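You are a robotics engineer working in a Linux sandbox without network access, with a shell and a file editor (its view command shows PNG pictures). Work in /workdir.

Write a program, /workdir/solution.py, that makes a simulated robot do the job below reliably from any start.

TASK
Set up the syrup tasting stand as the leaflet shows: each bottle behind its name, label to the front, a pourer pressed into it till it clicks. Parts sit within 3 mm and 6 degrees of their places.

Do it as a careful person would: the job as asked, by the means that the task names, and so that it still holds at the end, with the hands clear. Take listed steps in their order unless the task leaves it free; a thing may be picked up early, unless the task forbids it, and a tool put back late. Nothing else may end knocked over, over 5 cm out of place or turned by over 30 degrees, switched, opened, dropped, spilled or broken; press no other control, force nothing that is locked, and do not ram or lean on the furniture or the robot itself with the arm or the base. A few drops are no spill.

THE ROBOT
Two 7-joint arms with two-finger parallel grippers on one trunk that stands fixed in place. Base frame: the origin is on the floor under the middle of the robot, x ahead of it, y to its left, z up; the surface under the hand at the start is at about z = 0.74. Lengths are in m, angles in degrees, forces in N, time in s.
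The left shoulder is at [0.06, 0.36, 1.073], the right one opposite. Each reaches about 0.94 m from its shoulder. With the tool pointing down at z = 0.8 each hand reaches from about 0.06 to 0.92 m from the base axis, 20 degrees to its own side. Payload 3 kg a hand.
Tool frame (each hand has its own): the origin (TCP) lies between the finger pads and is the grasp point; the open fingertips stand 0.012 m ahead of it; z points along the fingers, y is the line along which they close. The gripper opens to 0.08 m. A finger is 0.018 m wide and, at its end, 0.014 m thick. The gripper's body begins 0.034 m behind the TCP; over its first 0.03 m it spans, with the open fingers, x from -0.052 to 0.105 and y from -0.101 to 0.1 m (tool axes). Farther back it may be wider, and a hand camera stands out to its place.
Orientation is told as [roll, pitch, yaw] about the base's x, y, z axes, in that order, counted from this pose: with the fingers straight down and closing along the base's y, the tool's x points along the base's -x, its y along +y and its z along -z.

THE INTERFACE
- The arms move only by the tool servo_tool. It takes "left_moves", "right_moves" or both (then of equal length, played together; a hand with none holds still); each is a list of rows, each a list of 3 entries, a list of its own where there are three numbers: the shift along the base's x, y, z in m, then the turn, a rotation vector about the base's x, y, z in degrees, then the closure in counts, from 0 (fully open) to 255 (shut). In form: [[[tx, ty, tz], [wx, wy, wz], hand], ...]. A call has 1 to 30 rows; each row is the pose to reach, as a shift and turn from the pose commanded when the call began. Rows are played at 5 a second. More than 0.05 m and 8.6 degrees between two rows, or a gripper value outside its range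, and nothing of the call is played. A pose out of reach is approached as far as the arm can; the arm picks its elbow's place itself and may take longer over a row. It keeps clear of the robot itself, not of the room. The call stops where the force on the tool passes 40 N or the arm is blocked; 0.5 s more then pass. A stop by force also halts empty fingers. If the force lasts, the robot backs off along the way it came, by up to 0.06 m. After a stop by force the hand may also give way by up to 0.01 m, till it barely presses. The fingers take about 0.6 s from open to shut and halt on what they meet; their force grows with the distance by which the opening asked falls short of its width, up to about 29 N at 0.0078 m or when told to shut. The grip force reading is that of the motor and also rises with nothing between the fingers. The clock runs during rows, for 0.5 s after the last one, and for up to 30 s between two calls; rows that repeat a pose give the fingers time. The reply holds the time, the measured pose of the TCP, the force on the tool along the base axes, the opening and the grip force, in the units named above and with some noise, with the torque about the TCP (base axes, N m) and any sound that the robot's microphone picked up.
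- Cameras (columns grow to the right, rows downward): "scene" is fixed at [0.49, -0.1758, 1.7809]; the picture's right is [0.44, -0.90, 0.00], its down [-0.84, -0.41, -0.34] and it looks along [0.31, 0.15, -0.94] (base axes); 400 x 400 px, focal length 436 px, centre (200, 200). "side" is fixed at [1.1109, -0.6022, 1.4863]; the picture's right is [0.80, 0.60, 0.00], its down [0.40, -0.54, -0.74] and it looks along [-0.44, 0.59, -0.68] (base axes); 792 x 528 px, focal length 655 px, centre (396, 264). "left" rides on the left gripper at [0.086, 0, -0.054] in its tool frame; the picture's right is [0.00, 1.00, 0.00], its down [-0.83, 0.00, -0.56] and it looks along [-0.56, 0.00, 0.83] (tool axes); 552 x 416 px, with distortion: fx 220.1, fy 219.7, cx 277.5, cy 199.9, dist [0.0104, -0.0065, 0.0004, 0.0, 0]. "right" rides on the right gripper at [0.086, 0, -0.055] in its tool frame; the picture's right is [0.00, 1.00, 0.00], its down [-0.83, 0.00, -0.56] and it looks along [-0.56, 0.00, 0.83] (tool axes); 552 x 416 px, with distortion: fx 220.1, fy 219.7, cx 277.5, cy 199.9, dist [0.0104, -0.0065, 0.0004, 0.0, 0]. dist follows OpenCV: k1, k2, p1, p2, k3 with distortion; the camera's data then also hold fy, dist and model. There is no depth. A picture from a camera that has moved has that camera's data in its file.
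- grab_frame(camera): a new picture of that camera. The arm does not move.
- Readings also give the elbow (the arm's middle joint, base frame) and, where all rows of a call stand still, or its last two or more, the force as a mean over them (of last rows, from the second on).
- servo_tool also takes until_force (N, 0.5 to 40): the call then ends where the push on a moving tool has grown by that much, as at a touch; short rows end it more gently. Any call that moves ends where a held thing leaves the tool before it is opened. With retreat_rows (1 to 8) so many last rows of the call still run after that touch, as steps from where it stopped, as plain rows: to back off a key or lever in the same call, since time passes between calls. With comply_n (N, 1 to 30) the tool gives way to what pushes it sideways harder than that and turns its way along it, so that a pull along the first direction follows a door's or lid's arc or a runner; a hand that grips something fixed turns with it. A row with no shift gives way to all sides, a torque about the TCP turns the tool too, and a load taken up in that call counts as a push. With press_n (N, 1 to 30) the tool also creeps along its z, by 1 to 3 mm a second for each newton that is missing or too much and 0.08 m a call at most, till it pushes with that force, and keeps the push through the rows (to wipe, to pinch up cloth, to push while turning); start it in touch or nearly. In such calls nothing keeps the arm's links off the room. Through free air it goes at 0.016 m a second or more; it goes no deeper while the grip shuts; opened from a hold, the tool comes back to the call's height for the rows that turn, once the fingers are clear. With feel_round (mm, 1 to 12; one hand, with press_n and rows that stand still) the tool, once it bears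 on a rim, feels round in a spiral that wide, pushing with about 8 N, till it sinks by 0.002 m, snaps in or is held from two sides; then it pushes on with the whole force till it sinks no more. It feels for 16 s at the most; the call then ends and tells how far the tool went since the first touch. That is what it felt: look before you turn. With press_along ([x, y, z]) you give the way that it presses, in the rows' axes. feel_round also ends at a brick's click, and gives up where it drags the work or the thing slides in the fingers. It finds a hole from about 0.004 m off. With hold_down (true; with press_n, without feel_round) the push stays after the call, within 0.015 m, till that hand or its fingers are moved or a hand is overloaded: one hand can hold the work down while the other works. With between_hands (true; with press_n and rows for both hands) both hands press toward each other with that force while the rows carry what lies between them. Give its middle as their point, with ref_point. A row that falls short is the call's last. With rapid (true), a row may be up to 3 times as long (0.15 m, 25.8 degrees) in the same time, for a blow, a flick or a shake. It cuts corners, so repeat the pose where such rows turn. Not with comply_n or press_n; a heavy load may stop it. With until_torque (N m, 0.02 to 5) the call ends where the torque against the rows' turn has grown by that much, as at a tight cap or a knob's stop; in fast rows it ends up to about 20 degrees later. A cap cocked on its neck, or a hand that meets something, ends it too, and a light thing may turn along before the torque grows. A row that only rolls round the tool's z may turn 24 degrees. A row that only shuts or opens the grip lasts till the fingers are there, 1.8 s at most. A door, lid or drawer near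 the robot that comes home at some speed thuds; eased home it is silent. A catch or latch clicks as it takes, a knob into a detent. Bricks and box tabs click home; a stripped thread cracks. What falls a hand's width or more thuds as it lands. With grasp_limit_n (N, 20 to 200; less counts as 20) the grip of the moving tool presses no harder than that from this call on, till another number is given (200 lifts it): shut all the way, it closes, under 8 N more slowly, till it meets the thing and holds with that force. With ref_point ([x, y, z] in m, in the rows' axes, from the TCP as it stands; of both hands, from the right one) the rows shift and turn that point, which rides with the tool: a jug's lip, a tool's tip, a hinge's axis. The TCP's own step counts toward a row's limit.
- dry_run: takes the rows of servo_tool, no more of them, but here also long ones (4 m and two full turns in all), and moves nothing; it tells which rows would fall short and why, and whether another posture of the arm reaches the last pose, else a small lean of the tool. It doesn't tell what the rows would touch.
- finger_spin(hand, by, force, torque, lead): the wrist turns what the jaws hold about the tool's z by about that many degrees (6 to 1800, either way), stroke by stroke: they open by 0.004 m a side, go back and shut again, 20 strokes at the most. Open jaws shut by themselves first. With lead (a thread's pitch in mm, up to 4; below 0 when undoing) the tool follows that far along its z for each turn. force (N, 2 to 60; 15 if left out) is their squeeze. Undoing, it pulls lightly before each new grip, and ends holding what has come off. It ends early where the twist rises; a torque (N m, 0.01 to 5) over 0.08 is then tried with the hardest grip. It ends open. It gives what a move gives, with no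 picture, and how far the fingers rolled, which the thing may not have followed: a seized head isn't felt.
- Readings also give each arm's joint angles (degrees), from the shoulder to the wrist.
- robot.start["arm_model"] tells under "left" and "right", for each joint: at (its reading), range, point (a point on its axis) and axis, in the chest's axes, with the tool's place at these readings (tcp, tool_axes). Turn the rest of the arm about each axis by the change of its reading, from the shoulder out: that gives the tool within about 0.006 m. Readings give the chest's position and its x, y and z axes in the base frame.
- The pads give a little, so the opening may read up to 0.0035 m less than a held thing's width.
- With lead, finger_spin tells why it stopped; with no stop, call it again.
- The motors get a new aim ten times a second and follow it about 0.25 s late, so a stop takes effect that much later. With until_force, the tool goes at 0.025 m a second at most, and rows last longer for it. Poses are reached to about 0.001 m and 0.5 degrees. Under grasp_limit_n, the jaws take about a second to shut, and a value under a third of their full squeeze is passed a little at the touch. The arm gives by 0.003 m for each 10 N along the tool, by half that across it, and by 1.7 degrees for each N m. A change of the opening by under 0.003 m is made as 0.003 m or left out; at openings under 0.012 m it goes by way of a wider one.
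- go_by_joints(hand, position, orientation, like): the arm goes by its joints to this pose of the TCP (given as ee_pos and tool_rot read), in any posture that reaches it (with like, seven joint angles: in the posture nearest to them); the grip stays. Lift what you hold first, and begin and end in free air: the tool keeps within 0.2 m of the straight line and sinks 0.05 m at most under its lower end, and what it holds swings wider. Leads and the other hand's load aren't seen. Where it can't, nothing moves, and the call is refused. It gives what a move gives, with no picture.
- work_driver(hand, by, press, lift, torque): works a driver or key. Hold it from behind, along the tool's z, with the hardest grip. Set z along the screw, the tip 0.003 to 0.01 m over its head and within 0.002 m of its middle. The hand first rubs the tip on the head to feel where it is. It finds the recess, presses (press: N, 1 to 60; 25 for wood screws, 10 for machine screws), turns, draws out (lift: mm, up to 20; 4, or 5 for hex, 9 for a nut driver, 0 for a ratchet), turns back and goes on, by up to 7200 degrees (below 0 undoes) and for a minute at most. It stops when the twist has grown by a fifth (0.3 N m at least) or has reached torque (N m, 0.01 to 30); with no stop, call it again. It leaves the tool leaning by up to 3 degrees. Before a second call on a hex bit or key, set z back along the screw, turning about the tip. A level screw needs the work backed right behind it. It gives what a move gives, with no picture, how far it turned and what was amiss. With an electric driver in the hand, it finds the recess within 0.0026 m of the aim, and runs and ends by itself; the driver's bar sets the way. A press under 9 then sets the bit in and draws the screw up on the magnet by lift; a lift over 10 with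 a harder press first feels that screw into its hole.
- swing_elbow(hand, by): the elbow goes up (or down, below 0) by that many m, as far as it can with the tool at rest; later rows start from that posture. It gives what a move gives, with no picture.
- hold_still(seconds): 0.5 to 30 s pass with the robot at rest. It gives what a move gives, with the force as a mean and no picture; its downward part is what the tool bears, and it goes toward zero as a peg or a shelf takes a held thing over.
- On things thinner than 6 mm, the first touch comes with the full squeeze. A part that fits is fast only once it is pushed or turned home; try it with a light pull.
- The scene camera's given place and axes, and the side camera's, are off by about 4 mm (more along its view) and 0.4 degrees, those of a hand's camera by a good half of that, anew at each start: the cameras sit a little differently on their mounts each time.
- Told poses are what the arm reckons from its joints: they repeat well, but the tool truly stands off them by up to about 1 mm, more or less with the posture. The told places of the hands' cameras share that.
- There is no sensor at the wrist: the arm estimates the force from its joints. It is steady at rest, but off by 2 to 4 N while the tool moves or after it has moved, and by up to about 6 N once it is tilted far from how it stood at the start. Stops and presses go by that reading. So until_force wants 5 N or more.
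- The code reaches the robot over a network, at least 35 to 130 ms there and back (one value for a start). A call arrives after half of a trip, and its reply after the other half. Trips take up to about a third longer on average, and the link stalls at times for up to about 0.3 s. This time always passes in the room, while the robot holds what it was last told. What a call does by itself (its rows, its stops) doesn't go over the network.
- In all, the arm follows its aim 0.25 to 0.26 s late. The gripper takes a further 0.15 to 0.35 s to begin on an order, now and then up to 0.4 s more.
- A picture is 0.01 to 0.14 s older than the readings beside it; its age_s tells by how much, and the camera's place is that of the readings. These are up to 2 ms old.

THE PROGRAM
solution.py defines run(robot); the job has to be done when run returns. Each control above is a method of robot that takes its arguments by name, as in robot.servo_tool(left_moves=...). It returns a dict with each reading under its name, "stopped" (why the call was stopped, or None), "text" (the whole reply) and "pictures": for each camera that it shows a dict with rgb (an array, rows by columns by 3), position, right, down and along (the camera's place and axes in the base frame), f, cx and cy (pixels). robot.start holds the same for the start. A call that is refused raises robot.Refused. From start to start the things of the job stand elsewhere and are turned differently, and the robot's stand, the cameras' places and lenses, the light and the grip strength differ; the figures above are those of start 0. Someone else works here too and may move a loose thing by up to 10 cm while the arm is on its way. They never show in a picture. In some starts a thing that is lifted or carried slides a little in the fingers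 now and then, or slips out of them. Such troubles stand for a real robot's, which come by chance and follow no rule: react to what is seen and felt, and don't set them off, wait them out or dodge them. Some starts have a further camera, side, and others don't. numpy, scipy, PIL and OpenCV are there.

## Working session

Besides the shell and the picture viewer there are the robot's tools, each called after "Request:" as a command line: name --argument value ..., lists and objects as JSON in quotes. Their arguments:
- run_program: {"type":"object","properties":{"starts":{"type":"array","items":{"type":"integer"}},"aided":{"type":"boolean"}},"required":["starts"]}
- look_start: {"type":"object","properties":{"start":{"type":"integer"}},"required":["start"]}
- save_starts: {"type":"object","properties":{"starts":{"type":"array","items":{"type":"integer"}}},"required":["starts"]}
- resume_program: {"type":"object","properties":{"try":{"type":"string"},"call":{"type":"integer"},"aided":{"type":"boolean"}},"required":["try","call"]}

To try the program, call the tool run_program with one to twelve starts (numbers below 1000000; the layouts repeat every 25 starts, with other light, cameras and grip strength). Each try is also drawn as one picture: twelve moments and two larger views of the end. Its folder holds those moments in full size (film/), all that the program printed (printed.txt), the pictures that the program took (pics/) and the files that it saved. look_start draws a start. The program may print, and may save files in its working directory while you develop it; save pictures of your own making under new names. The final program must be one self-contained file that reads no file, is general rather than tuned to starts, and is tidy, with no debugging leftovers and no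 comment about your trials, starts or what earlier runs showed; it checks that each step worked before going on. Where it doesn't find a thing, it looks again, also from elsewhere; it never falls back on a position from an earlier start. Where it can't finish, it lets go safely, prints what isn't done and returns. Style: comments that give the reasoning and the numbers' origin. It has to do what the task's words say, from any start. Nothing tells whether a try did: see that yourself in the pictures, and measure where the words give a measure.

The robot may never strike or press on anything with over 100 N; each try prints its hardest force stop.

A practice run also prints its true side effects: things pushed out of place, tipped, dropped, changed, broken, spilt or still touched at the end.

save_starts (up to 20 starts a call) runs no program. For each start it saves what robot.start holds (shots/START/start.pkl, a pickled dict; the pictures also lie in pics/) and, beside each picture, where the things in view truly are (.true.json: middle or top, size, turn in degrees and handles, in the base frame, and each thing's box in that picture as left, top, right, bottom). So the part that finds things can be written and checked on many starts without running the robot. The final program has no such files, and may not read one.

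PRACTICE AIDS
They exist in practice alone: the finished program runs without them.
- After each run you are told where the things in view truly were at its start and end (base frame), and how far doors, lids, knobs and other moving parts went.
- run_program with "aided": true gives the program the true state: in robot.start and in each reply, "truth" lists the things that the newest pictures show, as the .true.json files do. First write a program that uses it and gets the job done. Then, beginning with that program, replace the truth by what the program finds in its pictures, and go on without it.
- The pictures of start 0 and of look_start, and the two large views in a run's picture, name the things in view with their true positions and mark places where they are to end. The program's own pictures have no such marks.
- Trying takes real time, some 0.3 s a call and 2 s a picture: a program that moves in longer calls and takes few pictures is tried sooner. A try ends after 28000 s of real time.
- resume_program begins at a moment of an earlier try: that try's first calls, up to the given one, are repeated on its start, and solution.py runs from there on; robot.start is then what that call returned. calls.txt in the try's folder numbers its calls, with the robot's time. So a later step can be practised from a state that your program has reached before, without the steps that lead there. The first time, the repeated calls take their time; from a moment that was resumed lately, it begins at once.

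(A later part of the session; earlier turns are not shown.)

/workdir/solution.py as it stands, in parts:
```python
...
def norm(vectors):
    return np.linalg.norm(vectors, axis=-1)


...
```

Request:
run_program --starts '[91,98,99,100,101,102,103,104,105,106,107,108]' --aided false

```text
start 91: the program ran to its end; ended at 877 s after 396 calls; force stops 0; side effects: none; picture: runs/024_start91/film.png
truly, at the start (base frame, m): tasting stand base middle [0.838, -0.192, 0.753], turned 2.0 degrees; lemon taster bottle middle [0.601, 0.115, 0.789], turned -115.0 degrees; rose taster bottle middle [0.809, 0.306, 0.789], turned -97.0 degrees; mint taster bottle middle [0.71, 0.241, 0.789], turned 8.0 degrees; grape taster bottle middle [0.598, 0.211, 0.789], turned -154.0 degrees; caramel taster bottle middle [0.691, 0.047, 0.789], turned -97.0 degrees; sign post middle [0.787, -0.368, 0.833], turned -89.0 degrees; sign post middle [0.788, -0.438, 0.833], turned -89.0 degrees; drip grid middle [0.613, -0.084, 0.748], turned -96.0 degrees; tasting sign middle [0.793, 0.095, 0.775], turned -88.0 degrees; syrup pourer middle [0.617, -0.312, 0.779], turned -110.0 degrees; syrup pourer middle [0.602, -0.355, 0.779], turned -110.0 degrees; syrup pourer middle [0.587, -0.397, 0.779], turned -110.0 degrees; syrup pourer middle [0.656, -0.351, 0.779], turned -110.0 degrees; syrup pourer middle [0.641, -0.393, 0.779], turned -110.0 degrees; pourer block middle [0.626, -0.363, 0.75], turned -110.0 degrees
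truly, at the end (base frame, m): tasting stand base middle [0.663, -0.084, 0.753], turned -85.0 degrees; lemon taster bottle middle [0.66, 0.027, 0.802], turned -85.0 degrees; rose taster bottle middle [0.664, -0.028, 0.802], turned -86.0 degrees; mint taster bottle middle [0.669, -0.084, 0.802], turned -85.0 degrees; grape taster bottle middle [0.673, -0.14, 0.802], turned -85.0 degrees; caramel taster bottle middle [0.678, -0.196, 0.802], turned -85.0 degrees; sign post middle [0.701, 0.059, 0.834], turned -85.0 degrees; sign post middle [0.724, -0.22, 0.834], turned -85.0 degrees; drip grid middle [0.621, -0.088, 0.768], turned -85.0 degrees; tasting sign middle [0.713, -0.08, 0.922], turned -85.0 degrees; syrup pourer middle [0.66, 0.027, 0.867], turned -85.0 degrees; syrup pourer middle [0.664, -0.028, 0.867], turned -86.0 degrees; syrup pourer middle [0.669, -0.084, 0.867], turned -85.0 degrees; syrup pourer middle [0.673, -0.14, 0.867], turned -85.0 degrees; syrup pourer middle [0.677, -0.196, 0.867], turned -85.0 degrees; pourer block middle [0.626, -0.363, 0.75], turned -110.0 degrees
The stand is set up.

start 98: the program ran to its end; ended at 1084 s after 476 calls; force stops 0; side effects: none; picture: runs/024_start98/film.png
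truly, at the start (base frame, m): tasting stand base middle [0.757, 0.081, 0.753], turned -92.0 degrees; lemon taster bottle middle [0.634, 0.345, 0.789], turned -108.0 degrees; rose taster bottle middle [0.711, 0.527, 0.789], turned -75.0 degrees; mint taster bottle middle [0.79, 0.342, 0.789], turned -92.0 degrees; grape taster bottle middle [0.733, 0.431, 0.789], turned -82.0 degrees; caramel taster bottle middle [0.702, 0.339, 0.789], turned 152.0 degrees; sign post middle [0.75, -0.144, 0.833], turned -93.0 degrees; sign post middle [0.746, -0.214, 0.833], turned -93.0 degrees; drip grid middle [0.614, 0.161, 0.748], turned -99.0 degrees; tasting sign middle [0.907, 0.33, 0.775], turned -90.0 degrees; syrup pourer middle [0.583, -0.16, 0.779], turned -66.0 degrees; syrup pourer middle [0.602, -0.201, 0.779], turned -66.0 degrees; syrup pourer middle [0.621, -0.242, 0.779], turned -66.0 degrees; syrup pourer middle [0.638, -0.16, 0.779], turned -66.0 degrees; syrup pourer middle [0.657, -0.201, 0.779], turned -66.0 degrees; pourer block middle [0.625, -0.19, 0.75], turned -66.0 degrees
truly, at the end (base frame, m): tasting stand base middle [0.668, 0.077, 0.753], turned -68.0 degrees; lemon taster bottle middle [0.631, 0.183, 0.802], turned -68.0 degrees; rose taster bottle middle [0.652, 0.131, 0.802], turned -68.0 degrees; mint taster bottle middle [0.673, 0.079, 0.802], turned -68.0 degrees; grape taster bottle middle [0.694, 0.027, 0.802], turned -68.0 degrees; caramel taster bottle middle [0.715, -0.025, 0.802], turned -68.0 degrees; sign post middle [0.766, -0.034, 0.834], turned -68.0 degrees; sign post middle [0.662, 0.226, 0.834], turned -68.0 degrees; drip grid middle [0.627, 0.06, 0.768], turned -68.0 degrees; tasting sign middle [0.714, 0.096, 0.922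], turned -68.0 degrees; syrup pourer middle [0.631, 0.183, 0.867], turned -68.0 degrees; syrup pourer middle [0.673, 0.079, 0.867], turned -68.0 degrees; syrup pourer middle [0.652, 0.131, 0.867], turned -67.0 degrees; syrup pourer middle [0.694, 0.027, 0.867], turned -68.0 degrees; syrup pourer middle [0.715, -0.025, 0.867], turned -68.0 degrees
Setback: the pourer slipped out of the fingers.
The stand is set up.

start 99: the program ran to its end; ended at 1024 s after 480 calls; force stops 0; side effects: none; picture: runs/024_start99/film.png
truly, at the start (base frame, m): tasting stand base middle [0.676, 0.025, 0.753], turned -100.0 degrees; lemon taster bottle middle [0.596, 0.24, 0.789], turned -101.0 degrees; rose taster bottle middle [0.676, 0.43, 0.789], turned -84.0 degrees; mint taster bottle middle [0.787, 0.303, 0.789], turned -99.0 degrees; grape taster bottle middle [0.626, 0.325, 0.789], turned -2.0 degrees; caramel taster bottle middle [0.687, 0.26, 0.789], turned -87.0 degrees; sign post middle [0.809, -0.196, 0.833], turned -90.0 degrees; sign post middle [0.809, -0.266, 0.833], turned -90.0 degrees; drip grid middle [0.822, 0.014, 0.748], turned -91.0 degrees; tasting sign middle [0.892, 0.215, 0.775], turned -96.0 degrees; syrup pourer middle [0.638, -0.187, 0.779], turned -91.0 degrees; syrup pourer middle [0.637, -0.232, 0.779], turned -91.0 degrees; syrup pourer middle [0.637, -0.277, 0.779], turned -91.0 degrees; syrup pourer middle [0.687, -0.211, 0.779], turned -91.0 degrees; syrup pourer middle [0.687, -0.256, 0.779], turned -91.0 degrees; pourer block middle [0.662, -0.232, 0.75], turned -91.0 degrees
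truly, at the end (base frame, m): tasting stand base middle [0.671, 0.053, 0.753], turned -68.0 degrees; lemon taster bottle middle [0.634, 0.158, 0.802], turned -67.0 degrees; rose taster bottle middle [0.655, 0.106, 0.802], turned -68.0 degrees; mint taster bottle middle [0.676, 0.055, 0.802], turned -68.0 degrees; grape taster bottle middle [0.698, 0.003, 0.802], turned -68.0 degrees; caramel taster bottle middle [0.718, -0.049, 0.802], turned -68.0 degrees; sign post middle [0.664, 0.201, 0.834], turned -68.0 degrees; sign post middle [0.771, -0.058, 0.834], turned -68.0 degrees; drip grid middle [0.63, 0.037, 0.768], turned 112.0 degrees; tasting sign middle [0.717, 0.072, 0.922], turned -68.0 degrees; syrup pourer middle [0.634, 0.158, 0.867], turned -71.0 degrees; syrup pourer middle [0.654, 0.106, 0.867], turned -68.0 degrees; syrup pourer middle [0.676, 0.055, 0.867], turned -68.0 degrees; syrup pourer middle [0.698, 0.003, 0.867], turned -68.0 degrees; syrup pourer middle [0.718, -0.049, 0.867], turned -68.0 degrees
Setback: the mint bottle slid through the fingers.
Setback: the mint bottle does not go into its place.
Setback: the pourer slid through the fingers.
The stand is set up.

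start 100: the program ran to its end; ended at 1464 s after 613 calls; force stops 0; side effects: none; picture: runs/024_start100/film.png
truly, at the start (base frame, m): tasting stand base middle [0.83, -0.134, 0.753], turned 10.0 degrees; lemon taster bottle middle [0.673, 0.089, 0.789], turned -100.0 degrees; rose taster bottle middle [0.787, 0.375, 0.789], turned -123.0 degrees; mint taster bottle middle [0.745, 0.287, 0.789], turned -113.0 degrees; grape taster bottle middle [0.616, 0.159, 0.789], turned -56.0 degrees; caramel taster bottle middle [0.746, 0.162, 0.789], turned -106.0 degrees; sign post middle [0.84, -0.294, 0.833], turned -101.0 degrees; sign post middle [0.826, -0.363, 0.833], turned -101.0 degrees; drip grid middle [0.581, -0.063, 0.748], turned 75.0 degrees; tasting sign middle [0.816, 0.165, 0.775], turned -84.0 degrees; syrup pourer middle [0.653, -0.28, 0.779], turned -127.0 degrees; syrup pourer middle [0.626, -0.316, 0.779], turned -127.0 degrees; syrup pourer middle [0.6, -0.352, 0.779], turned -127.0 degrees; syrup pourer middle [0.68, -0.328, 0.779], turned -127.0 degrees; syrup pourer middle [0.653, -0.364, 0.779], turned -127.0 degrees; pourer block middle [0.647, -0.331, 0.75], turned -127.0 degrees
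truly, at the end (base frame, m): tasting stand base middle [0.663, -0.072, 0.753], turned -55.0 degrees; lemon taster bottle middle [0.604, 0.023, 0.802], turned -55.0 degrees; rose taster bottle middle [0.636, -0.024, 0.802], turned -55.0 degrees; mint taster bottle middle [0.668, -0.07, 0.802], turned -55.0 degrees; grape taster bottle middle [0.7, -0.115, 0.802], turned -55.0 degrees; caramel taster bottle middle [0.732, -0.161, 0.802], turned -55.0 degrees; sign post middle [0.623, 0.071, 0.834], turned -55.0 degrees; sign post middle [0.785, -0.159, 0.835], turned -55.0 degrees; drip grid middle [0.629, -0.097, 0.768], turned 125.0 degrees; tasting sign middle [0.705, -0.044, 0.922], turned -55.0 degrees; syrup pourer middle [0.604, 0.022, 0.867], turned -54.0 degrees; syrup pourer middle [0.635, -0.024, 0.867], turned -54.0 degrees; syrup pourer middle [0.668, -0.07, 0.867], turned -54.0 degrees; syrup pourer middle [0.7, -0.116, 0.867], turned -55.0 degrees; syrup pourer middle [0.732, -0.161, 0.867], turned -55.0 degrees; pourer block middle [0.647, -0.331, 0.75], turned -127.0 degrees
Setback: the base did not slide all the way.
Setback: the grape bottle slipped out of the fingers.
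Setback: the caramel bottle slipped out of the fingers.
Setback: the right hand has no free way.
Setback: the right hand has no free way.
The stand is set up.

start 101: the program ran to its end; ended at 783 s after 358 calls; force stops 0; side effects: none; picture: runs/024_start101/film.png
truly, at the start (base frame, m): tasting stand base middle [0.745, 0.001, 0.753], turned -92.0 degrees; lemon taster bottle middle [0.615, 0.221, 0.789], turned -103.0 degrees; rose taster bottle middle [0.708, 0.422, 0.789], turned -107.0 degrees; mint taster bottle middle [0.68, 0.236, 0.789], turned -76.0 degrees; grape taster bottle middle [0.584, 0.308, 0.789], turned -65.0 degrees; caramel taster bottle middle [0.764, 0.286, 0.789], turned 140.0 degrees; sign post middle [0.881, -0.277, 0.833], turned -109.0 degrees; sign post middle [0.858, -0.343, 0.833], turned -109.0 degrees; drip grid middle [0.606, 0.013, 0.748], turned 78.0 degrees; tasting sign middle [0.848, 0.303, 0.775], turned -91.0 degrees; syrup pourer middle [0.652, -0.247, 0.779], turned -89.0 degrees; syrup pourer middle [0.653, -0.292, 0.779], turned -89.0 degrees; syrup pourer middle [0.653, -0.337, 0.779], turned -89.0 degrees; syrup pourer middle [0.702, -0.27, 0.779], turned -89.0 degrees; syrup pourer middle [0.703, -0.315, 0.779], turned -89.0 degrees; pourer block middle [0.678, -0.292, 0.75], turned -89.0 degrees
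truly, at the end (base frame, m): tasting stand base middle [0.661, -0.011, 0.753], turned -92.0 degrees; lemon taster bottle middle [0.672, 0.101, 0.802], turned -92.0 degrees; rose taster bottle middle [0.669, 0.045, 0.802], turned -92.0 degrees; mint taster bottle middle [0.667, -0.011, 0.802], turned -92.0 degrees; grape taster bottle middle [0.665, -0.067, 0.802], turned -92.0 degrees; caramel taster bottle middle [0.664, -0.122, 0.802], turned -92.0 degrees; sign post middle [0.716, 0.128, 0.835], turned -92.0 degrees; sign post middle [0.706, -0.153, 0.834], turned -92.0 degrees; drip grid middle [0.618, -0.009, 0.768], turned 88.0 degrees; tasting sign middle [0.711, -0.012, 0.922], turned -92.0 degrees; syrup pourer middle [0.671, 0.101, 0.867], turned -92.0 degrees; syrup pourer middle [0.669, 0.045, 0.867], turned -92.0 degrees; syrup pourer middle [0.667, -0.011, 0.867], turned -92.0 degrees; syrup pourer middle [0.665, -0.067, 0.867], turned -93.0 degrees; syrup pourer middle [0.663, -0.122, 0.867], turned -92.0 degrees; pourer block middle [0.678, -0.292, 0.75], turned -89.0 degrees
The stand is set up.

start 102: the program ran to its end; ended at 1063 s after 465 calls; force stops 0; side effects: none; picture: runs/024_start102/film.png
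truly, at the start (base frame, m): tasting stand base middle [0.801, -0.211, 0.753], turned 4.0 degrees; lemon taster bottle middle [0.626, 0.122, 0.789], turned -82.0 degrees; rose taster bottle middle [0.793, 0.337, 0.789], turned -106.0 degrees; mint taster bottle middle [0.708, 0.234, 0.789], turned 142.0 degrees; grape taster bottle middle [0.598, 0.197, 0.789], turned -102.0 degrees; caramel taster bottle middle [0.702, 0.061, 0.789], turned -77.0 degrees; sign post middle [0.842, -0.346, 0.833], turned -76.0 degrees; sign post middle [0.86, -0.413, 0.833], turned -76.0 degrees; drip grid middle [0.599, -0.128, 0.748], turned 89.0 degrees; tasting sign middle [0.823, 0.136, 0.775], turned -81.0 degrees; syrup pourer middle [0.627, -0.361, 0.779], turned -112.0 degrees; syrup pourer middle [0.61, -0.403, 0.779], turned -112.0 degrees; syrup pourer middle [0.593, -0.445, 0.779], turned -112.0 degrees; syrup pourer middle [0.665, -0.401, 0.779], turned -112.0 degrees; syrup pourer middle [0.648, -0.443, 0.779], turned -112.0 degrees; pourer block middle [0.634, -0.413, 0.75], turned -112.0 degrees
truly, at the end (base frame, m): tasting stand base middle [0.633, -0.092, 0.753], turned -92.0 degrees; lemon taster bottle middle [0.643, 0.02, 0.802], turned -91.0 degrees; rose taster bottle middle [0.641, -0.035, 0.802], turned -92.0 degrees; mint taster bottle middle [0.64, -0.092, 0.802], turned -91.0 degrees; grape taster bottle middle [0.638, -0.148, 0.802], turned -91.0 degrees; caramel taster bottle middle [0.637, -0.204, 0.802], turned -91.0 degrees; sign post middle [0.687, 0.047, 0.834], turned -92.0 degrees; sign post middle [0.679, -0.233, 0.834], turned -92.0 degrees; drip grid middle [0.59, -0.09, 0.768], turned 88.0 degrees; tasting sign middle [0.683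, -0.093, 0.922], turned -92.0 degrees; syrup pourer middle [0.642, 0.02, 0.867], turned -91.0 degrees; syrup pourer middle [0.64, -0.035, 0.867], turned -92.0 degrees; syrup pourer middle [0.639, -0.092, 0.867], turned -90.0 degrees; syrup pourer middle [0.638, -0.148, 0.867], turned -92.0 degrees; syrup pourer middle [0.636, -0.204, 0.867], turned -91.0 degrees; pourer block middle [0.634, -0.413, 0.75], turned -112.0 degrees
Setback: the caramel bottle is nowhere to be seen.
Setback: the caramel bottle is nowhere to be seen.
The stand is set up.

start 103: the program ran to its end; ended at 947 s after 432 calls; force stops 0; side effects: none; picture: runs/024_start103/film.png
truly, at the start (base frame, m): tasting stand base middle [0.816, -0.087, 0.753], turned -175.0 degrees; lemon taster bottle middle [0.761, 0.102, 0.789], turned -100.0 degrees; rose taster bottle middle [0.716, 0.436, 0.789], turned -113.0 degrees; mint taster bottle middle [0.679, 0.202, 0.789], turned -96.0 degrees; grape taster bottle middle [0.671, 0.3, 0.789], turned -74.0 degrees; caramel taster bottle middle [0.773, 0.219, 0.789], turned -88.0 degrees; sign post middle [0.833, -0.265, 0.833], turned -99.0 degrees; sign post middle [0.822, -0.335, 0.833], turned -99.0 degrees; drip grid middle [0.59, 0.069, 0.748], turned -90.0 degrees; tasting sign middle [0.868, 0.308, 0.775], turned -83.0 degrees; syrup pourer middle [0.655, -0.228, 0.779], turned -95.0 degrees; syrup pourer middle [0.651, -0.273, 0.779], turned -95.0 degrees; syrup pourer middle [0.648, -0.317, 0.779], turned -95.0 degrees; syrup pourer middle [0.703, -0.255, 0.779], turned -95.0 degrees; syrup pourer middle [0.699, -0.3, 0.779], turned -95.0 degrees; pourer block middle [0.677, -0.275, 0.75], turned -95.0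 degrees
truly, at the end (base frame, m): tasting stand base middle [0.641, 0.024, 0.753], turned -91.0 degrees; lemon taster bottle middle [0.65, 0.135, 0.802], turned -91.0 degrees; rose taster bottle middle [0.649, 0.079, 0.802], turned -91.0 degrees; mint taster bottle middle [0.647, 0.024, 0.802], turned -91.0 degrees; grape taster bottle middle [0.646, -0.033, 0.802], turned -91.0 degrees; caramel taster bottle middle [0.644, -0.088, 0.802], turned -91.0 degrees; sign post middle [0.695, 0.162, 0.834], turned -91.0 degrees; sign post middle [0.688, -0.117, 0.834], turned -91.0 degrees; drip grid middle [0.598, 0.025, 0.768], turned -92.0 degrees; tasting sign middle [0.692, 0.022, 0.922], turned -91.0 degrees; syrup pourer middle [0.65, 0.135, 0.867], turned -92.0 degrees; syrup pourer middle [0.648, 0.079, 0.867], turned -91.0 degrees; syrup pourer middle [0.647, 0.024, 0.867], turned -91.0 degrees; syrup pourer middle [0.645, -0.033, 0.867], turned -91.0 degrees; syrup pourer middle [0.644, -0.088, 0.867], turned -92.0 degrees; pourer block middle [0.677, -0.275, 0.75], turned -95.0 degrees
The stand is set up.

start 104: the program ran to its end; ended at 719 s after 339 calls; force stops 0; side effects: none; picture: runs/024_start104/film.png
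truly, at the start (base frame, m): tasting stand base middle [0.721, 0.019, 0.753], turned -80.0 degrees; lemon taster bottle middle [0.675, 0.303, 0.789], turned 24.0 degrees; rose taster bottle middle [0.772, 0.47, 0.789], turned -72.0 degrees; mint taster bottle middle [0.756, 0.363, 0.789], turned -98.0 degrees; grape taster bottle middle [0.587, 0.373, 0.789], turned -61.0 degrees; caramel taster bottle middle [0.763, 0.239, 0.789], turned -78.0 degrees; sign post middle [0.826, -0.206, 0.833], turned -83.0 degrees; sign post middle [0.834, -0.276, 0.833], turned -83.0 degrees; drip grid middle [0.574, 0.046, 0.748], turned 86.0 degrees; tasting sign middle [0.922, 0.317, 0.775], turned -70.0 degrees; syrup pourer middle [0.588, -0.244, 0.779], turned -58.0 degrees; syrup pourer middle [0.612, -0.282, 0.779], turned -58.0 degrees; syrup pourer middle [0.635, -0.321, 0.779], turned -58.0 degrees; syrup pourer middle [0.643, -0.237, 0.779], turned -58.0 degrees; syrup pourer middle [0.666, -0.276, 0.779], turned -58.0 degrees; pourer block middle [0.633, -0.269, 0.75], turned -58.0 degrees
truly, at the end (base frame, m): tasting stand base middle [0.661, -0.016, 0.753], turned -92.0 degrees; lemon taster bottle middle [0.672, 0.095, 0.802], turned -92.0 degrees; rose taster bottle middle [0.669, 0.04, 0.802], turned -92.0 degrees; mint taster bottle middle [0.668, -0.017, 0.802], turned -92.0 degrees; grape taster bottle middle [0.665, -0.073, 0.802], turned -92.0 degrees; caramel taster bottle middle [0.664, -0.128, 0.802], turned -92.0 degrees; sign post middle [0.716, 0.122, 0.834], turned -92.0 degrees; sign post middle [0.706, -0.158, 0.834], turned -92.0 degrees; drip grid middle [0.618, -0.014, 0.768], turned 88.0 degrees; tasting sign middle [0.711, -0.018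, 0.922], turned -92.0 degrees; syrup pourer middle [0.671, 0.095, 0.867], turned -93.0 degrees; syrup pourer middle [0.669, 0.04, 0.867], turned -92.0 degrees; syrup pourer middle [0.667, -0.017, 0.867], turned -93.0 degrees; syrup pourer middle [0.665, -0.073, 0.867], turned -92.0 degrees; syrup pourer middle [0.663, -0.128, 0.867], turned -92.0 degrees; pourer block middle [0.633, -0.269, 0.75], turned -58.0 degrees
The stand is set up.

start 105: the program ran to its end; ended at 792 s after 362 calls; force stops 0; side effects: none; picture: runs/024_start105/film.png
truly, at the start (base frame, m): tasting stand base middle [0.748, -0.009, 0.753], turned -95.0 degrees; lemon taster bottle middle [0.597, 0.154, 0.789], turned -74.0 degrees; rose taster bottle middle [0.762, 0.4, 0.789], turned 89.0 degrees; mint taster bottle middle [0.64, 0.25, 0.789], turned -109.0 degrees; grape taster bottle middle [0.617, 0.35, 0.789], turned -61.0 degrees; caramel taster bottle middle [0.79, 0.269, 0.789], turned -92.0 degrees; sign post middle [0.819, -0.25, 0.833], turned -72.0 degrees; sign post middle [0.841, -0.316, 0.833], turned -72.0 degrees; drip grid middle [0.591, -0.064, 0.748], turned 109.0 degrees; tasting sign middle [0.911, 0.168, 0.775], turned -91.0 degrees; syrup pourer middle [0.628, -0.272, 0.779], turned -108.0 degrees; syrup pourer middle [0.614, -0.315, 0.779], turned -108.0 degrees; syrup pourer middle [0.6, -0.357, 0.779], turned -108.0 degrees; syrup pourer middle [0.668, -0.309, 0.779], turned -108.0 degrees; syrup pourer middle [0.654, -0.352, 0.779], turned -108.0 degrees; pourer block middle [0.638, -0.323, 0.75], turned -108.0 degrees
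truly, at the end (base frame, m): tasting stand base middle [0.651, -0.056, 0.753], turned -91.0 degrees; lemon taster bottle middle [0.659, 0.056, 0.802], turned -90.0 degrees; rose taster bottle middle [0.658, 0.001, 0.802], turned -91.0 degrees; mint taster bottle middle [0.657, -0.056, 0.802], turned -90.0 degrees; grape taster bottle middle [0.656, -0.112, 0.802], turned -90.0 degrees; caramel taster bottle middle [0.656, -0.168, 0.802], turned -91.0 degrees; sign post middle [0.703, 0.084, 0.834], turned -91.0 degrees; sign post middle [0.7, -0.196, 0.834], turned -91.0 degrees; drip grid middle [0.609, -0.056, 0.768], turned 89.0 degrees; tasting sign middle [0.702, -0.056, 0.922], turned -91.0 degrees; syrup pourer middle [0.656, -0.168, 0.867], turned -91.0 degrees; syrup pourer middle [0.658, 0.056, 0.867], turned -90.0 degrees; syrup pourer middle [0.657, 0.001, 0.867], turned -91.0 degrees; syrup pourer middle [0.657, -0.056, 0.867], turned -90.0 degrees; syrup pourer middle [0.656, -0.112, 0.867], turned -91.0 degrees; pourer block middle [0.638, -0.322, 0.75], turned -108.0 degrees
The stand is set up.

start 106: the program ran to its end; ended at 954 s after 433 calls; force stops 0; side effects: none; picture: runs/024_start106/film.png
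truly, at the start (base frame, m): tasting stand base middle [0.811, 0.025, 0.753], turned 13.0 degrees; lemon taster bottle middle [0.653, 0.327, 0.789], turned 84.0 degrees; rose taster bottle middle [0.729, 0.501, 0.789], turned -106.0 degrees; mint taster bottle middle [0.79, 0.407, 0.789], turned -89.0 degrees; grape taster bottle middle [0.585, 0.426, 0.789], turned -89.0 degrees; caramel taster bottle middle [0.742, 0.266, 0.789], turned -131.0 degrees; sign post middle [0.781, -0.13, 0.833], turned -87.0 degrees; sign post middle [0.785, -0.2, 0.833], turned -87.0 degrees; drip grid middle [0.583, 0.091, 0.748], turned -86.0 degrees; tasting sign middle [0.831, 0.309, 0.775], turned -90.0 degrees; syrup pourer middle [0.584, -0.165, 0.779], turned -71.0 degrees; syrup pourer middle [0.599, -0.208, 0.779], turned -71.0 degrees; syrup pourer middle [0.614, -0.25, 0.779], turned -71.0 degrees; syrup pourer middle [0.639, -0.17, 0.779], turned -71.0 degrees; syrup pourer middle [0.654, -0.213, 0.779], turned -71.0 degrees; pourer block middle [0.623, -0.199, 0.75], turned -71.0 degrees
truly, at the end (base frame, m): tasting stand base middle [0.673, 0.098, 0.753], turned -66.0 degrees; lemon taster bottle middle [0.633, 0.203, 0.802], turned -66.0 degrees; rose taster bottle middle [0.656, 0.152, 0.802], turned -66.0 degrees; mint taster bottle middle [0.679, 0.101, 0.802], turned -66.0 degrees; grape taster bottle middle [0.702, 0.049, 0.802], turned -66.0 degrees; caramel taster bottle middle [0.725, -0.001, 0.802], turned -66.0 degrees; sign post middle [0.776, -0.009, 0.834], turned -66.0 degrees; sign post middle [0.662, 0.246, 0.834], turned -66.0 degrees; drip grid middle [0.634, 0.08, 0.768], turned -66.0 degrees; tasting sign middle [0.719, 0.118, 0.922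], turned -66.0 degrees; syrup pourer middle [0.633, 0.202, 0.867], turned -66.0 degrees; syrup pourer middle [0.656, 0.151, 0.867], turned -66.0 degrees; syrup pourer middle [0.679, 0.101, 0.867], turned -66.0 degrees; syrup pourer middle [0.702, 0.049, 0.867], turned -65.0 degrees; syrup pourer middle [0.725, -0.001, 0.867], turned -66.0 degrees
Setback: the base did not slide all the way.
The stand is set up.

start 107: the program ran to its end; ended at 825 s after 375 calls; force stops 0; side effects: none; picture: runs/024_start107/film.png
truly, at the start (base frame, m): tasting stand base middle [0.738, -0.037, 0.753], turned -89.0 degrees; lemon taster bottle middle [0.591, 0.16, 0.789], turned -86.0 degrees; rose taster bottle middle [0.764, 0.404, 0.789], turned -72.0 degrees; mint taster bottle middle [0.648, 0.257, 0.789], turned -101.0 degrees; grape taster bottle middle [0.601, 0.325, 0.789], turned -51.0 degrees; caramel taster bottle middle [0.687, 0.17, 0.789], turned -98.0 degrees; sign post middle [0.869, -0.21, 0.833], turned -71.0 degrees; sign post middle [0.891, -0.277, 0.833], turned -71.0 degrees; drip grid middle [0.571, 0.001, 0.748], turned -91.0 degrees; tasting sign middle [0.857, 0.29, 0.775], turned -95.0 degrees; syrup pourer middle [0.589, -0.267, 0.779], turned -99.0 degrees; syrup pourer middle [0.582, -0.311, 0.779], turned -99.0 degrees; syrup pourer middle [0.575, -0.356, 0.779], turned -99.0 degrees; syrup pourer middle [0.635, -0.297, 0.779], turned -99.0 degrees; syrup pourer middle [0.628, -0.342, 0.779], turned -99.0 degrees; pourer block middle [0.607, -0.315, 0.75], turned -99.0 degrees
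truly, at the end (base frame, m): tasting stand base middle [0.647, -0.041, 0.753], turned -89.0 degrees; lemon taster bottle middle [0.651, 0.07, 0.802], turned -89.0 degrees; rose taster bottle middle [0.652, 0.015, 0.802], turned -89.0 degrees; mint taster bottle middle [0.653, -0.041, 0.802], turned -89.0 degrees; grape taster bottle middle [0.654, -0.098, 0.802], turned -89.0 degrees; caramel taster bottle middle [0.655, -0.153, 0.802], turned -89.0 degrees; sign post middle [0.694, 0.1, 0.834], turned -89.0 degrees; sign post middle [0.7, -0.181, 0.834], turned 91.0 degrees; drip grid middle [0.605, -0.042, 0.768], turned -89.0 degrees; tasting sign middle [0.697, -0.04, 0.922], turned -89.0 degrees; syrup pourer middle [0.651, 0.07, 0.867], turned -88.0 degrees; syrup pourer middle [0.652, 0.015, 0.867], turned -89.0 degrees; syrup pourer middle [0.653, -0.041, 0.867], turned -89.0 degrees; syrup pourer middle [0.654, -0.098, 0.867], turned -88.0 degrees; syrup pourer middle [0.655, -0.153, 0.867], turned -88.0 degrees; pourer block middle [0.607, -0.315, 0.75], turned -99.0 degrees
The stand is set up.

start 108: the program ran to its end; ended at 887 s after 399 calls; force stops 0; side effects: none; picture: runs/024_start108/film.png
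truly, at the start (base frame, m): tasting stand base middle [0.908, -0.183, 0.753], turned 24.0 degrees; lemon taster bottle middle [0.742, 0.02, 0.789], turned -159.0 degrees; rose taster bottle middle [0.653, 0.314, 0.789], turned -119.0 degrees; mint taster bottle middle [0.736, 0.247, 0.789], turned -139.0 degrees; grape taster bottle middle [0.662, 0.226, 0.789], turned -57.0 degrees; caramel taster bottle middle [0.737, 0.096, 0.789], turned 75.0 degrees; sign post middle [0.778, -0.364, 0.833], turned -110.0 degrees; sign post middle [0.755, -0.43, 0.833], turned -110.0 degrees; drip grid middle [0.633, -0.07, 0.748], turned 72.0 degrees; tasting sign middle [0.83, 0.182, 0.775], turned -103.0 degrees; syrup pourer middle [0.62, -0.328, 0.779], turned -93.0 degrees; syrup pourer middle [0.618, -0.373, 0.779], turned -93.0 degrees; syrup pourer middle [0.616, -0.418, 0.779], turned -93.0 degrees; syrup pourer middle [0.669, -0.353, 0.779], turned -93.0 degrees; syrup pourer middle [0.667, -0.398, 0.779], turned -93.0 degrees; pourer block middle [0.643, -0.374, 0.75], turned -93.0 degrees
truly, at the end (base frame, m): tasting stand base middle [0.618, -0.063, 0.753], turned -89.0 degrees; lemon taster bottle middle [0.622, 0.049, 0.802], turned -89.0 degrees; rose taster bottle middle [0.623, -0.007, 0.802], turned -89.0 degrees; mint taster bottle middle [0.624, -0.063, 0.802], turned -89.0 degrees; grape taster bottle middle [0.624, -0.119, 0.802], turned -89.0 degrees; caramel taster bottle middle [0.625, -0.175, 0.802], turned -89.0 degrees; sign post middle [0.666, 0.077, 0.834], turned -89.0 degrees; sign post middle [0.669, -0.203, 0.834], turned -89.0 degrees; drip grid middle [0.575, -0.063, 0.768], turned -89.0 degrees; tasting sign middle [0.668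, -0.062, 0.922], turned -89.0 degrees; syrup pourer middle [0.622, 0.049, 0.867], turned -89.0 degrees; syrup pourer middle [0.623, -0.007, 0.867], turned -89.0 degrees; syrup pourer middle [0.624, -0.063, 0.867], turned -89.0 degrees; syrup pourer middle [0.624, -0.119, 0.867], turned -90.0 degrees; syrup pourer middle [0.625, -0.175, 0.867], turned -89.0 degrees; pourer block middle [0.643, -0.374, 0.75], turned -93.0 degrees
Setback: the fingers did not get hold of the drip grid.
The stand is set up.
```

```bash
cd /workdir; cat > dev/verify.py <<'E'
"""verify.py FILE : lines 'start | base x y yaw | 5 bottles | 2 posts | grid | sign | 5 pourers', each x y yaw (mm), typed from the reply"""
import sys,numpy as np
for l in open(sys.argv[1]):
    s,*G=l.split('|');G=[np.array(g.split(),float).reshape(-1,3) for g in G];(bx,by,b),=G[0];a=np.radians(b);R=np.array([[np.cos(a),np.sin(a)],[-np.sin(a),np.cos(a)]]);out=[]
    for name,g in zip(('bottle','post','grid','sign','pourer'),G[1:]):
        p=(g[:,:2]-(bx,by))@R.T;n=len(p);y=(g[:,2]-b+180)%360-180
        if name in('post','pourer'): p=p[p[:,0].argsort()]
        want={'bottle':np.c_[np.arange(-2,3)*56,[6]*5],'pourer':np.c_[np.arange(-2,3)*56,[6]*5],'post':[(-140,50),(140,50)],'grid':[(0,-43.5)],'sign':[(0,50)]}[name]
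        if name in('post','grid','sign'): y=(y+90)%180-90
        out.append(f'{name} {np.linalg.norm(p-want,axis=1).max():.1f}mm {np.abs(y).max():.0f}d')
    print(s,*out,sep='  ')
E
cat > /tmp/024.txt <<'E'
91|663 -84 -85|660 27 -85 664 -28 -86 669 -84 -85 673 -140 -85 678 -196 -85|701 59 -85 724 -220 -85|621 -88 -85|713 -80 -85|660 27 -85 664 -28 -86 669 -84 -85 673 -140 -85 677 -196 -85
98|668 77 -68|631 183 -68 652 131 -68 673 79 -68 694 27 -68 715 -25 -68|766 -34 -68 662 226 -68|627 60 -68|714 96 -68|631 183 -68 673 79 -68 652 131 -67 694 27 -68 715 -25 -68
99|671 53 -68|634 158 -67 655 106 -68 676 55 -68 698 3 -68 718 -49 -68|664 201 -68 771 -58 -68|630 37 112|717 72 -68|634 158 -71 654 106 -68 676 55 -68 698 3 -68 718 -49 -68
100|663 -72 -55|604 23 -55 636 -24 -55 668 -70 -55 700 -115 -55 732 -161 -55|623 71 -55 785 -159 -55|629 -97 125|705 -44 -55|604 22 -54 635 -24 -54 668 -70 -54 700 -116 -55 732 -161 -55
101|661 -11 -92|672 101 -92 669 45 -92 667 -11 -92 665 -67 -92 664 -122 -92|716 128 -92 706 -153 -92|618 -9 88|711 -12 -92|671 101 -92 669 45 -92 667 -11 -92 665 -67 -93 663 -122 -92
102|633 -92 -92|643 20 -91 641 -35 -92 640 -92 -91 638 -148 -91 637 -204 -91|687 47 -92 679 -233 -92|590 -90 88|683 -93 -92|642 20 -91 640 -35 -92 639 -92 -90 638 -148 -92 636 -204 -91
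103|641 24 -91|650 135 -91 649 79 -91 647 24 -91 646 -33 -91 644 -88 -91|695 162 -91 688 -117 -91|598 25 -92|692 22 -91|650 135 -92 648 79 -91 647 24 -91 645 -33 -91 644 -88 -92
104|661 -16 -92|672 95 -92 669 40 -92 668 -17 -92 665 -73 -92 664 -128 -92|716 122 -92 706 -158 -92|618 -14 88|711 -18 -92|671 95 -93 669 40 -92 667 -17 -93 665 -73 -92 663 -128 -92
105|651 -56 -91|659 56 -90 658 1 -91 657 -56 -90 656 -112 -90 656 -168 -91|703 84 -91 700 -196 -91|609 -56 89|702 -56 -91|656 -168 -91 658 56 -90 657 1 -91 657 -56 -90 656 -112 -91
106|673 98 -66|633 203 -66 656 152 -66 679 101 -66 702 49 -66 725 -1 -66|776 -9 -66 662 246 -66|634 80 -66|719 118 -66|633 202 -66 656 151 -66 679 101 -66 702 49 -65 725 -1 -66
107|647 -41 -89|651 70 -89 652 15 -89 653 -41 -89 654 -98 -89 655 -153 -89|694 100 -89 700 -181 91|605 -42 -89|697 -40 -89|651 70 -88 652 15 -89 653 -41 -89 654 -98 -88 655 -153 -88
108|618 -63 -89|622 49 -89 623 -7 -89 624 -63 -89 624 -119 -89 625 -175 -89|666 77 -89 669 -203 -89|575 -63 -89|668 -62 -89|622 49 -89 623 -7 -89 624 -63 -89 624 -119 -90 625 -175 -89
E
python3 dev/verify.py /tmp/024.txt; for s in 91 98 99 100 101 102 103 104 105 106 107 108; do echo -n "$s:$(grep -ciE 'snap|click' runs/024_start$s/calls.txt) "; done; echo; cmp solution.py runs/024_start108/solution.py && echo same; ls runs/024_start102 runs/024_start102/pics | head -14; head -5 runs/024_start102/calls.txt | cut -c1-160
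```

```text
91  bottle 1.3mm 1d  post 1.3mm 0d  grid 1.4mm 0d  sign 0.4mm 0d  pourer 2.0mm 1d
98  bottle 0.7mm 0d  post 0.8mm 0d  grid 1.0mm 0d  sign 0.4mm 0d  pourer 0.7mm 1d
99  bottle 1.3mm 1d  post 1.2mm 0d  grid 0.7mm 0d  sign 0.4mm 0d  pourer 2.0mm 3d
100  bottle 1.4mm 0d  post 1.2mm 0d  grid 1.6mm 0d  sign 1.2mm 0d  pourer 1.6mm 1d
101  bottle 1.5mm 0d  post 0.8mm 0d  grid 0.7mm 0d  sign 0.7mm 0d  pourer 1.1mm 1d
102  bottle 1.9mm 1d  post 1.2mm 0d  grid 0.7mm 0d  sign 0.7mm 0d  pourer 1.6mm 2d
103  bottle 1.4mm 0d  post 1.9mm 0d  grid 0.5mm 1d  sign 1.5mm 0d  pourer 1.4mm 1d
104  bottle 1.3mm 0d  post 0.4mm 0d  grid 0.7mm 0d  sign 0.3mm 0d  pourer 0.8mm 1d
105  bottle 1.1mm 1d  post 1.7mm 0d  grid 1.7mm 0d  sign 1.3mm 0d  pourer 1.5mm 1d
106  bottle 1.3mm 0d  post 0.7mm 0d  grid 0.8mm 0d  sign 0.5mm 0d  pourer 1.3mm 1d
107  bottle 1.1mm 0d  post 1.1mm 0d  grid 1.5mm 0d  sign 0.1mm 0d  pourer 1.1mm 1d
108  bottle 1.0mm 0d  post 1.7mm 0d  grid 0.9mm 0d  sign 0.1mm 0d  pourer 1.0mm 1d
91:0 98:0 99:0 100:0 101:0 102:0 103:0 104:0 105:0 106:0 107:0 108:0 
same
runs/024_start102:
calls.txt
film
film.png
pics
printed.txt
solution.py

runs/024_start102/pics:
000_left.json
000_left.png
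000_right.json
000_right.png
000_scene.json
1 2.7 s servo_tool
2 5.9 s servo_tool
3 6.0 s grab_frame
4 9.2 s servo_tool
5 9.3 s grab_frame
```

View /workdir/runs/024_start102/film.png

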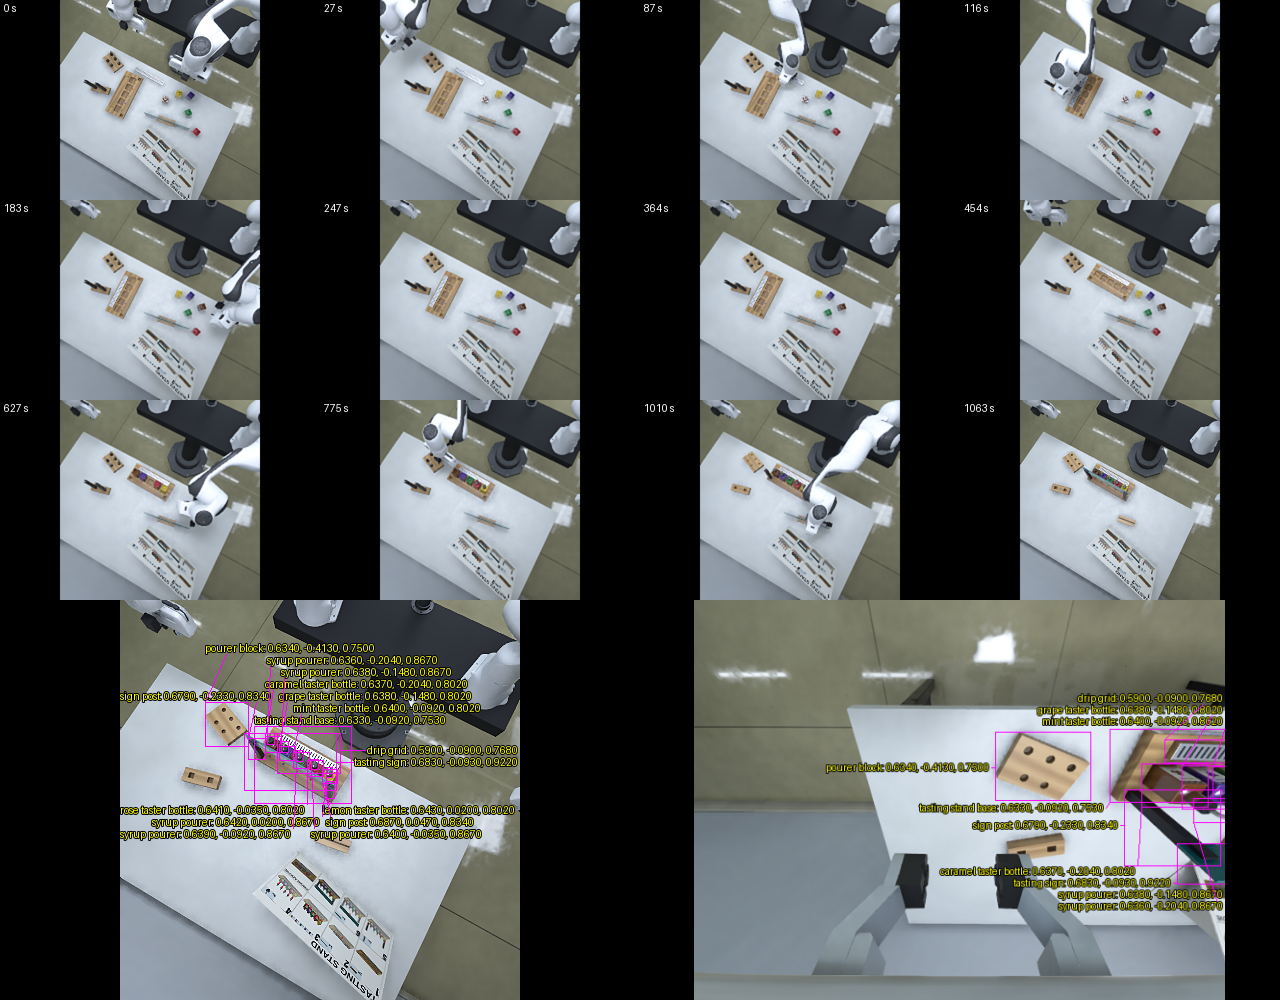

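```bash
cd /workdir && ls -d runs/024_* && for d in runs/024_*; do cmp solution.py $d/solution.py && echo same $d; done; wc -l solution.py; python3 -m py_compile solution.py && echo compiles; grep -nE "open\(|pickle|truth|np\.load|imread|imwrite|json|\.save\(" solution.py; grep -niE "start [0-9]|trial|earlier run|practice|debug|TODO" solution.py; grep -nE "^import|^from" solution.py
```

```text
runs/024_start100
runs/024_start101
runs/024_start102
runs/024_start103
runs/024_start104
runs/024_start105
runs/024_start106
runs/024_start107
runs/024_start108
runs/024_start91
runs/024_start98
runs/024_start99
same runs/024_start100
same runs/024_start101
same runs/024_start102
same runs/024_start103
same runs/024_start104
same runs/024_start105
same runs/024_start106
same runs/024_start107
same runs/024_start108
same runs/024_start91
same runs/024_start98
same runs/024_start99
2316 solution.py
compiles
9:import collections
10:import contextlib
11:import copy
12:import functools
13:import itertools
15:import cv2
16:import numpy as np
17:from numpy.linalg import inv as inverse
18:from scipy.linalg import block_diag
19:from scipy.ndimage import gaussian_filter1d
20:from scipy.sparse import coo_matrix
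21:from scipy.sparse.csgraph import dijkstra
22:from scipy.spatial.transform import Rotation
```

```bash
cd /workdir && for d in runs/024_*; do echo "== $d"; cat $d/printed.txt | cut -c1-200 | head -20; done
```

```text
== runs/024_start100
Setback: the base did not slide all the way.
Setback: the grape bottle slipped out of the fingers.
Setback: the caramel bottle slipped out of the fingers.
Setback: the right hand has no free way.
Setback: the right hand has no free way.
The stand is set up.
== runs/024_start101
The stand is set up.
== runs/024_start102
Setback: the caramel bottle is nowhere to be seen.
Setback: the caramel bottle is nowhere to be seen.
The stand is set up.
== runs/024_start103
The stand is set up.
== runs/024_start104
The stand is set up.
== runs/024_start105
The stand is set up.
== runs/024_start106
Setback: the base did not slide all the way.
The stand is set up.
== runs/024_start107
The stand is set up.
== runs/024_start108
Setback: the fingers did not get hold of the drip grid.
The stand is set up.
== runs/024_start91
The stand is set up.
== runs/024_start98
Setback: the pourer slipped out of the fingers.
The stand is set up.
== runs/024_start99
Setback: the mint bottle slid through the fingers.
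Setback: the mint bottle does not go into its place.
Setback: the pourer slid through the fingers.
The stand is set up.
```

```bash
cd /workdir && sed -n 1,140p solution.py
```

```text
"""Sets up the syrup tasting stand in the leaflet's order: drip grid, bottles, pourers, posts, sign.

The hand cameras survey the table. Each thing is found by its colour, and its pose is refined by fitting the
edges of a model to the pictures. A planner picks hands, grasps and ways that are in reach and touch nothing,
and has the base slid nearer if the arms cannot reach all of it. Each part is looked at again before it is
taken and before it is lowered, and the stand is inspected after each step. Whatever has been moved or has
slipped is searched for and brought back."""

import collections
import contextlib
import copy
import functools
import itertools

import cv2
import numpy as np
from numpy.linalg import inv as inverse
from scipy.linalg import block_diag
from scipy.ndimage import gaussian_filter1d
from scipy.sparse import coo_matrix
from scipy.sparse.csgraph import dijkstra
from scipy.spatial.transform import Rotation

# ---------------------------------------------------------------- geometry
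# Lengths are in mm and angles in degrees throughout; a pose is a 4 x 4 matrix.

X, Y, Z = np.eye(3)
TABLE = 740.0


def frame(at=(0, 0, 0), turn=(0, 0, 0)):
    """The pose at a point, turned by a rotation vector."""
    pose = np.eye(4)
    pose[:3, :3] = cv2.Rodrigues(np.radians(np.array(turn, float)))[0]
    pose[:3, 3] = at
    return pose


def standing(x, y, z, yaw=0.0):
    return frame((x, y, z), (0, 0, yaw))


def flat(pose):
    """The nearest pose that stands on the table."""
    return standing(*pose[:2, 3], TABLE, yaw_of(pose))


def apply(pose, points):
    return np.asarray(points, float) @ pose[:3, :3].T + pose[:3, 3]


def shifted(pose, by):
    return frame(by) @ pose


def rotation_vector(pose):
    return np.degrees(cv2.Rodrigues(np.ascontiguousarray(pose[:3, :3]))[0].ravel())


def yaw_of(pose):
    return np.degrees(np.arctan2(pose[1, 0] - pose[0, 1], pose[0, 0] + pose[1, 1]))


def lean_of(pose):
    return angle(pose[:3, 2], Z)


def wrap(degrees):
    return (degrees + 180) % 360 - 180


def norm(vectors):
    return np.linalg.norm(vectors, axis=-1)


def unit(vectors):
    return vectors / np.maximum(norm(vectors), 1e-9)[..., None]


def angle(first, second):
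    """The angles between unit vectors."""
    return np.degrees(np.arccos(np.clip((first * second).sum(-1), -1, 1)))


def square_to(axes, vectors):
    """The directions nearest to the vectors that are square to the (unit) axes."""
    return unit(vectors - axes * (axes * vectors).sum(-1, keepdims=True))


def first_of(candidates):
    """The first that is not None, if any."""
    return next(filter(None, candidates), None)


def ramp(values, zero, one):
    """0 at `zero`, 1 at `one` and beyond, linear between."""
    return np.clip((values - zero) / (one - zero), 0, 1)


class Boxes:
    """A set of boxes: their poses (... x 4 x 4) and half sizes (... x 3)."""

    def __init__(self, poses=(), halves=()):
        self.poses = np.reshape(poses, (-1, 4, 4))
        self.halves = np.reshape(halves, (-1, 3))

    def __add__(self, other):
        return Boxes(np.concatenate([self.poses, other.poses]), np.concatenate([self.halves, other.halves]))

    def at(self, pose):
        """The boxes carried to a pose, or to each of several."""
        poses = np.reshape(pose, (-1, 1, 4, 4))
        return Boxes(poses @ self.poses, np.tile(self.halves, (len(poses), 1)))

    def grown(self, margin):
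        return Boxes(self.poses, self.halves + margin)

    def corners(self):
        local = np.array(list(itertools.product((-1, 1), repeat=3))) * self.halves[:, None]
        return local @ self.poses[:, :3, :3].transpose(0, 2, 1) + self.poses[:, None, :3, 3]

    def contain(self, points):
        local = np.einsum('pbi,bij->pbj', points[:, None] - self.poses[:, :3, 3], self.poses[:, :3, :3])
        return (np.abs(local) <= self.halves).all(2).any(1)

    def limits(self):
        """The least and the greatest x, y and z."""
        corners = self.corners().reshape(-1, 3)
        return np.array([corners.min(0), corners.max(0)])

    def cut(self, eye, points):
        """Which lines of sight from the eye to the points pass through which box (points x boxes)."""
        axes, middles = self.poses[:, :3, :3], self.poses[:, :3, 3]
        start = np.einsum('bi,bij->bj', eye - middles, axes)
        way = np.einsum('pi,bij->pbj', points - eye, axes) + 1e-9
        near, far = (-self.halves - start) / way, (self.halves - start) / way
        enter, leave = np.minimum(near, far).max(2), np.maximum(near, far).min(2)
        return (enter < leave) & (enter < 1) & (leave > 0)

    def room(self, spots):
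```

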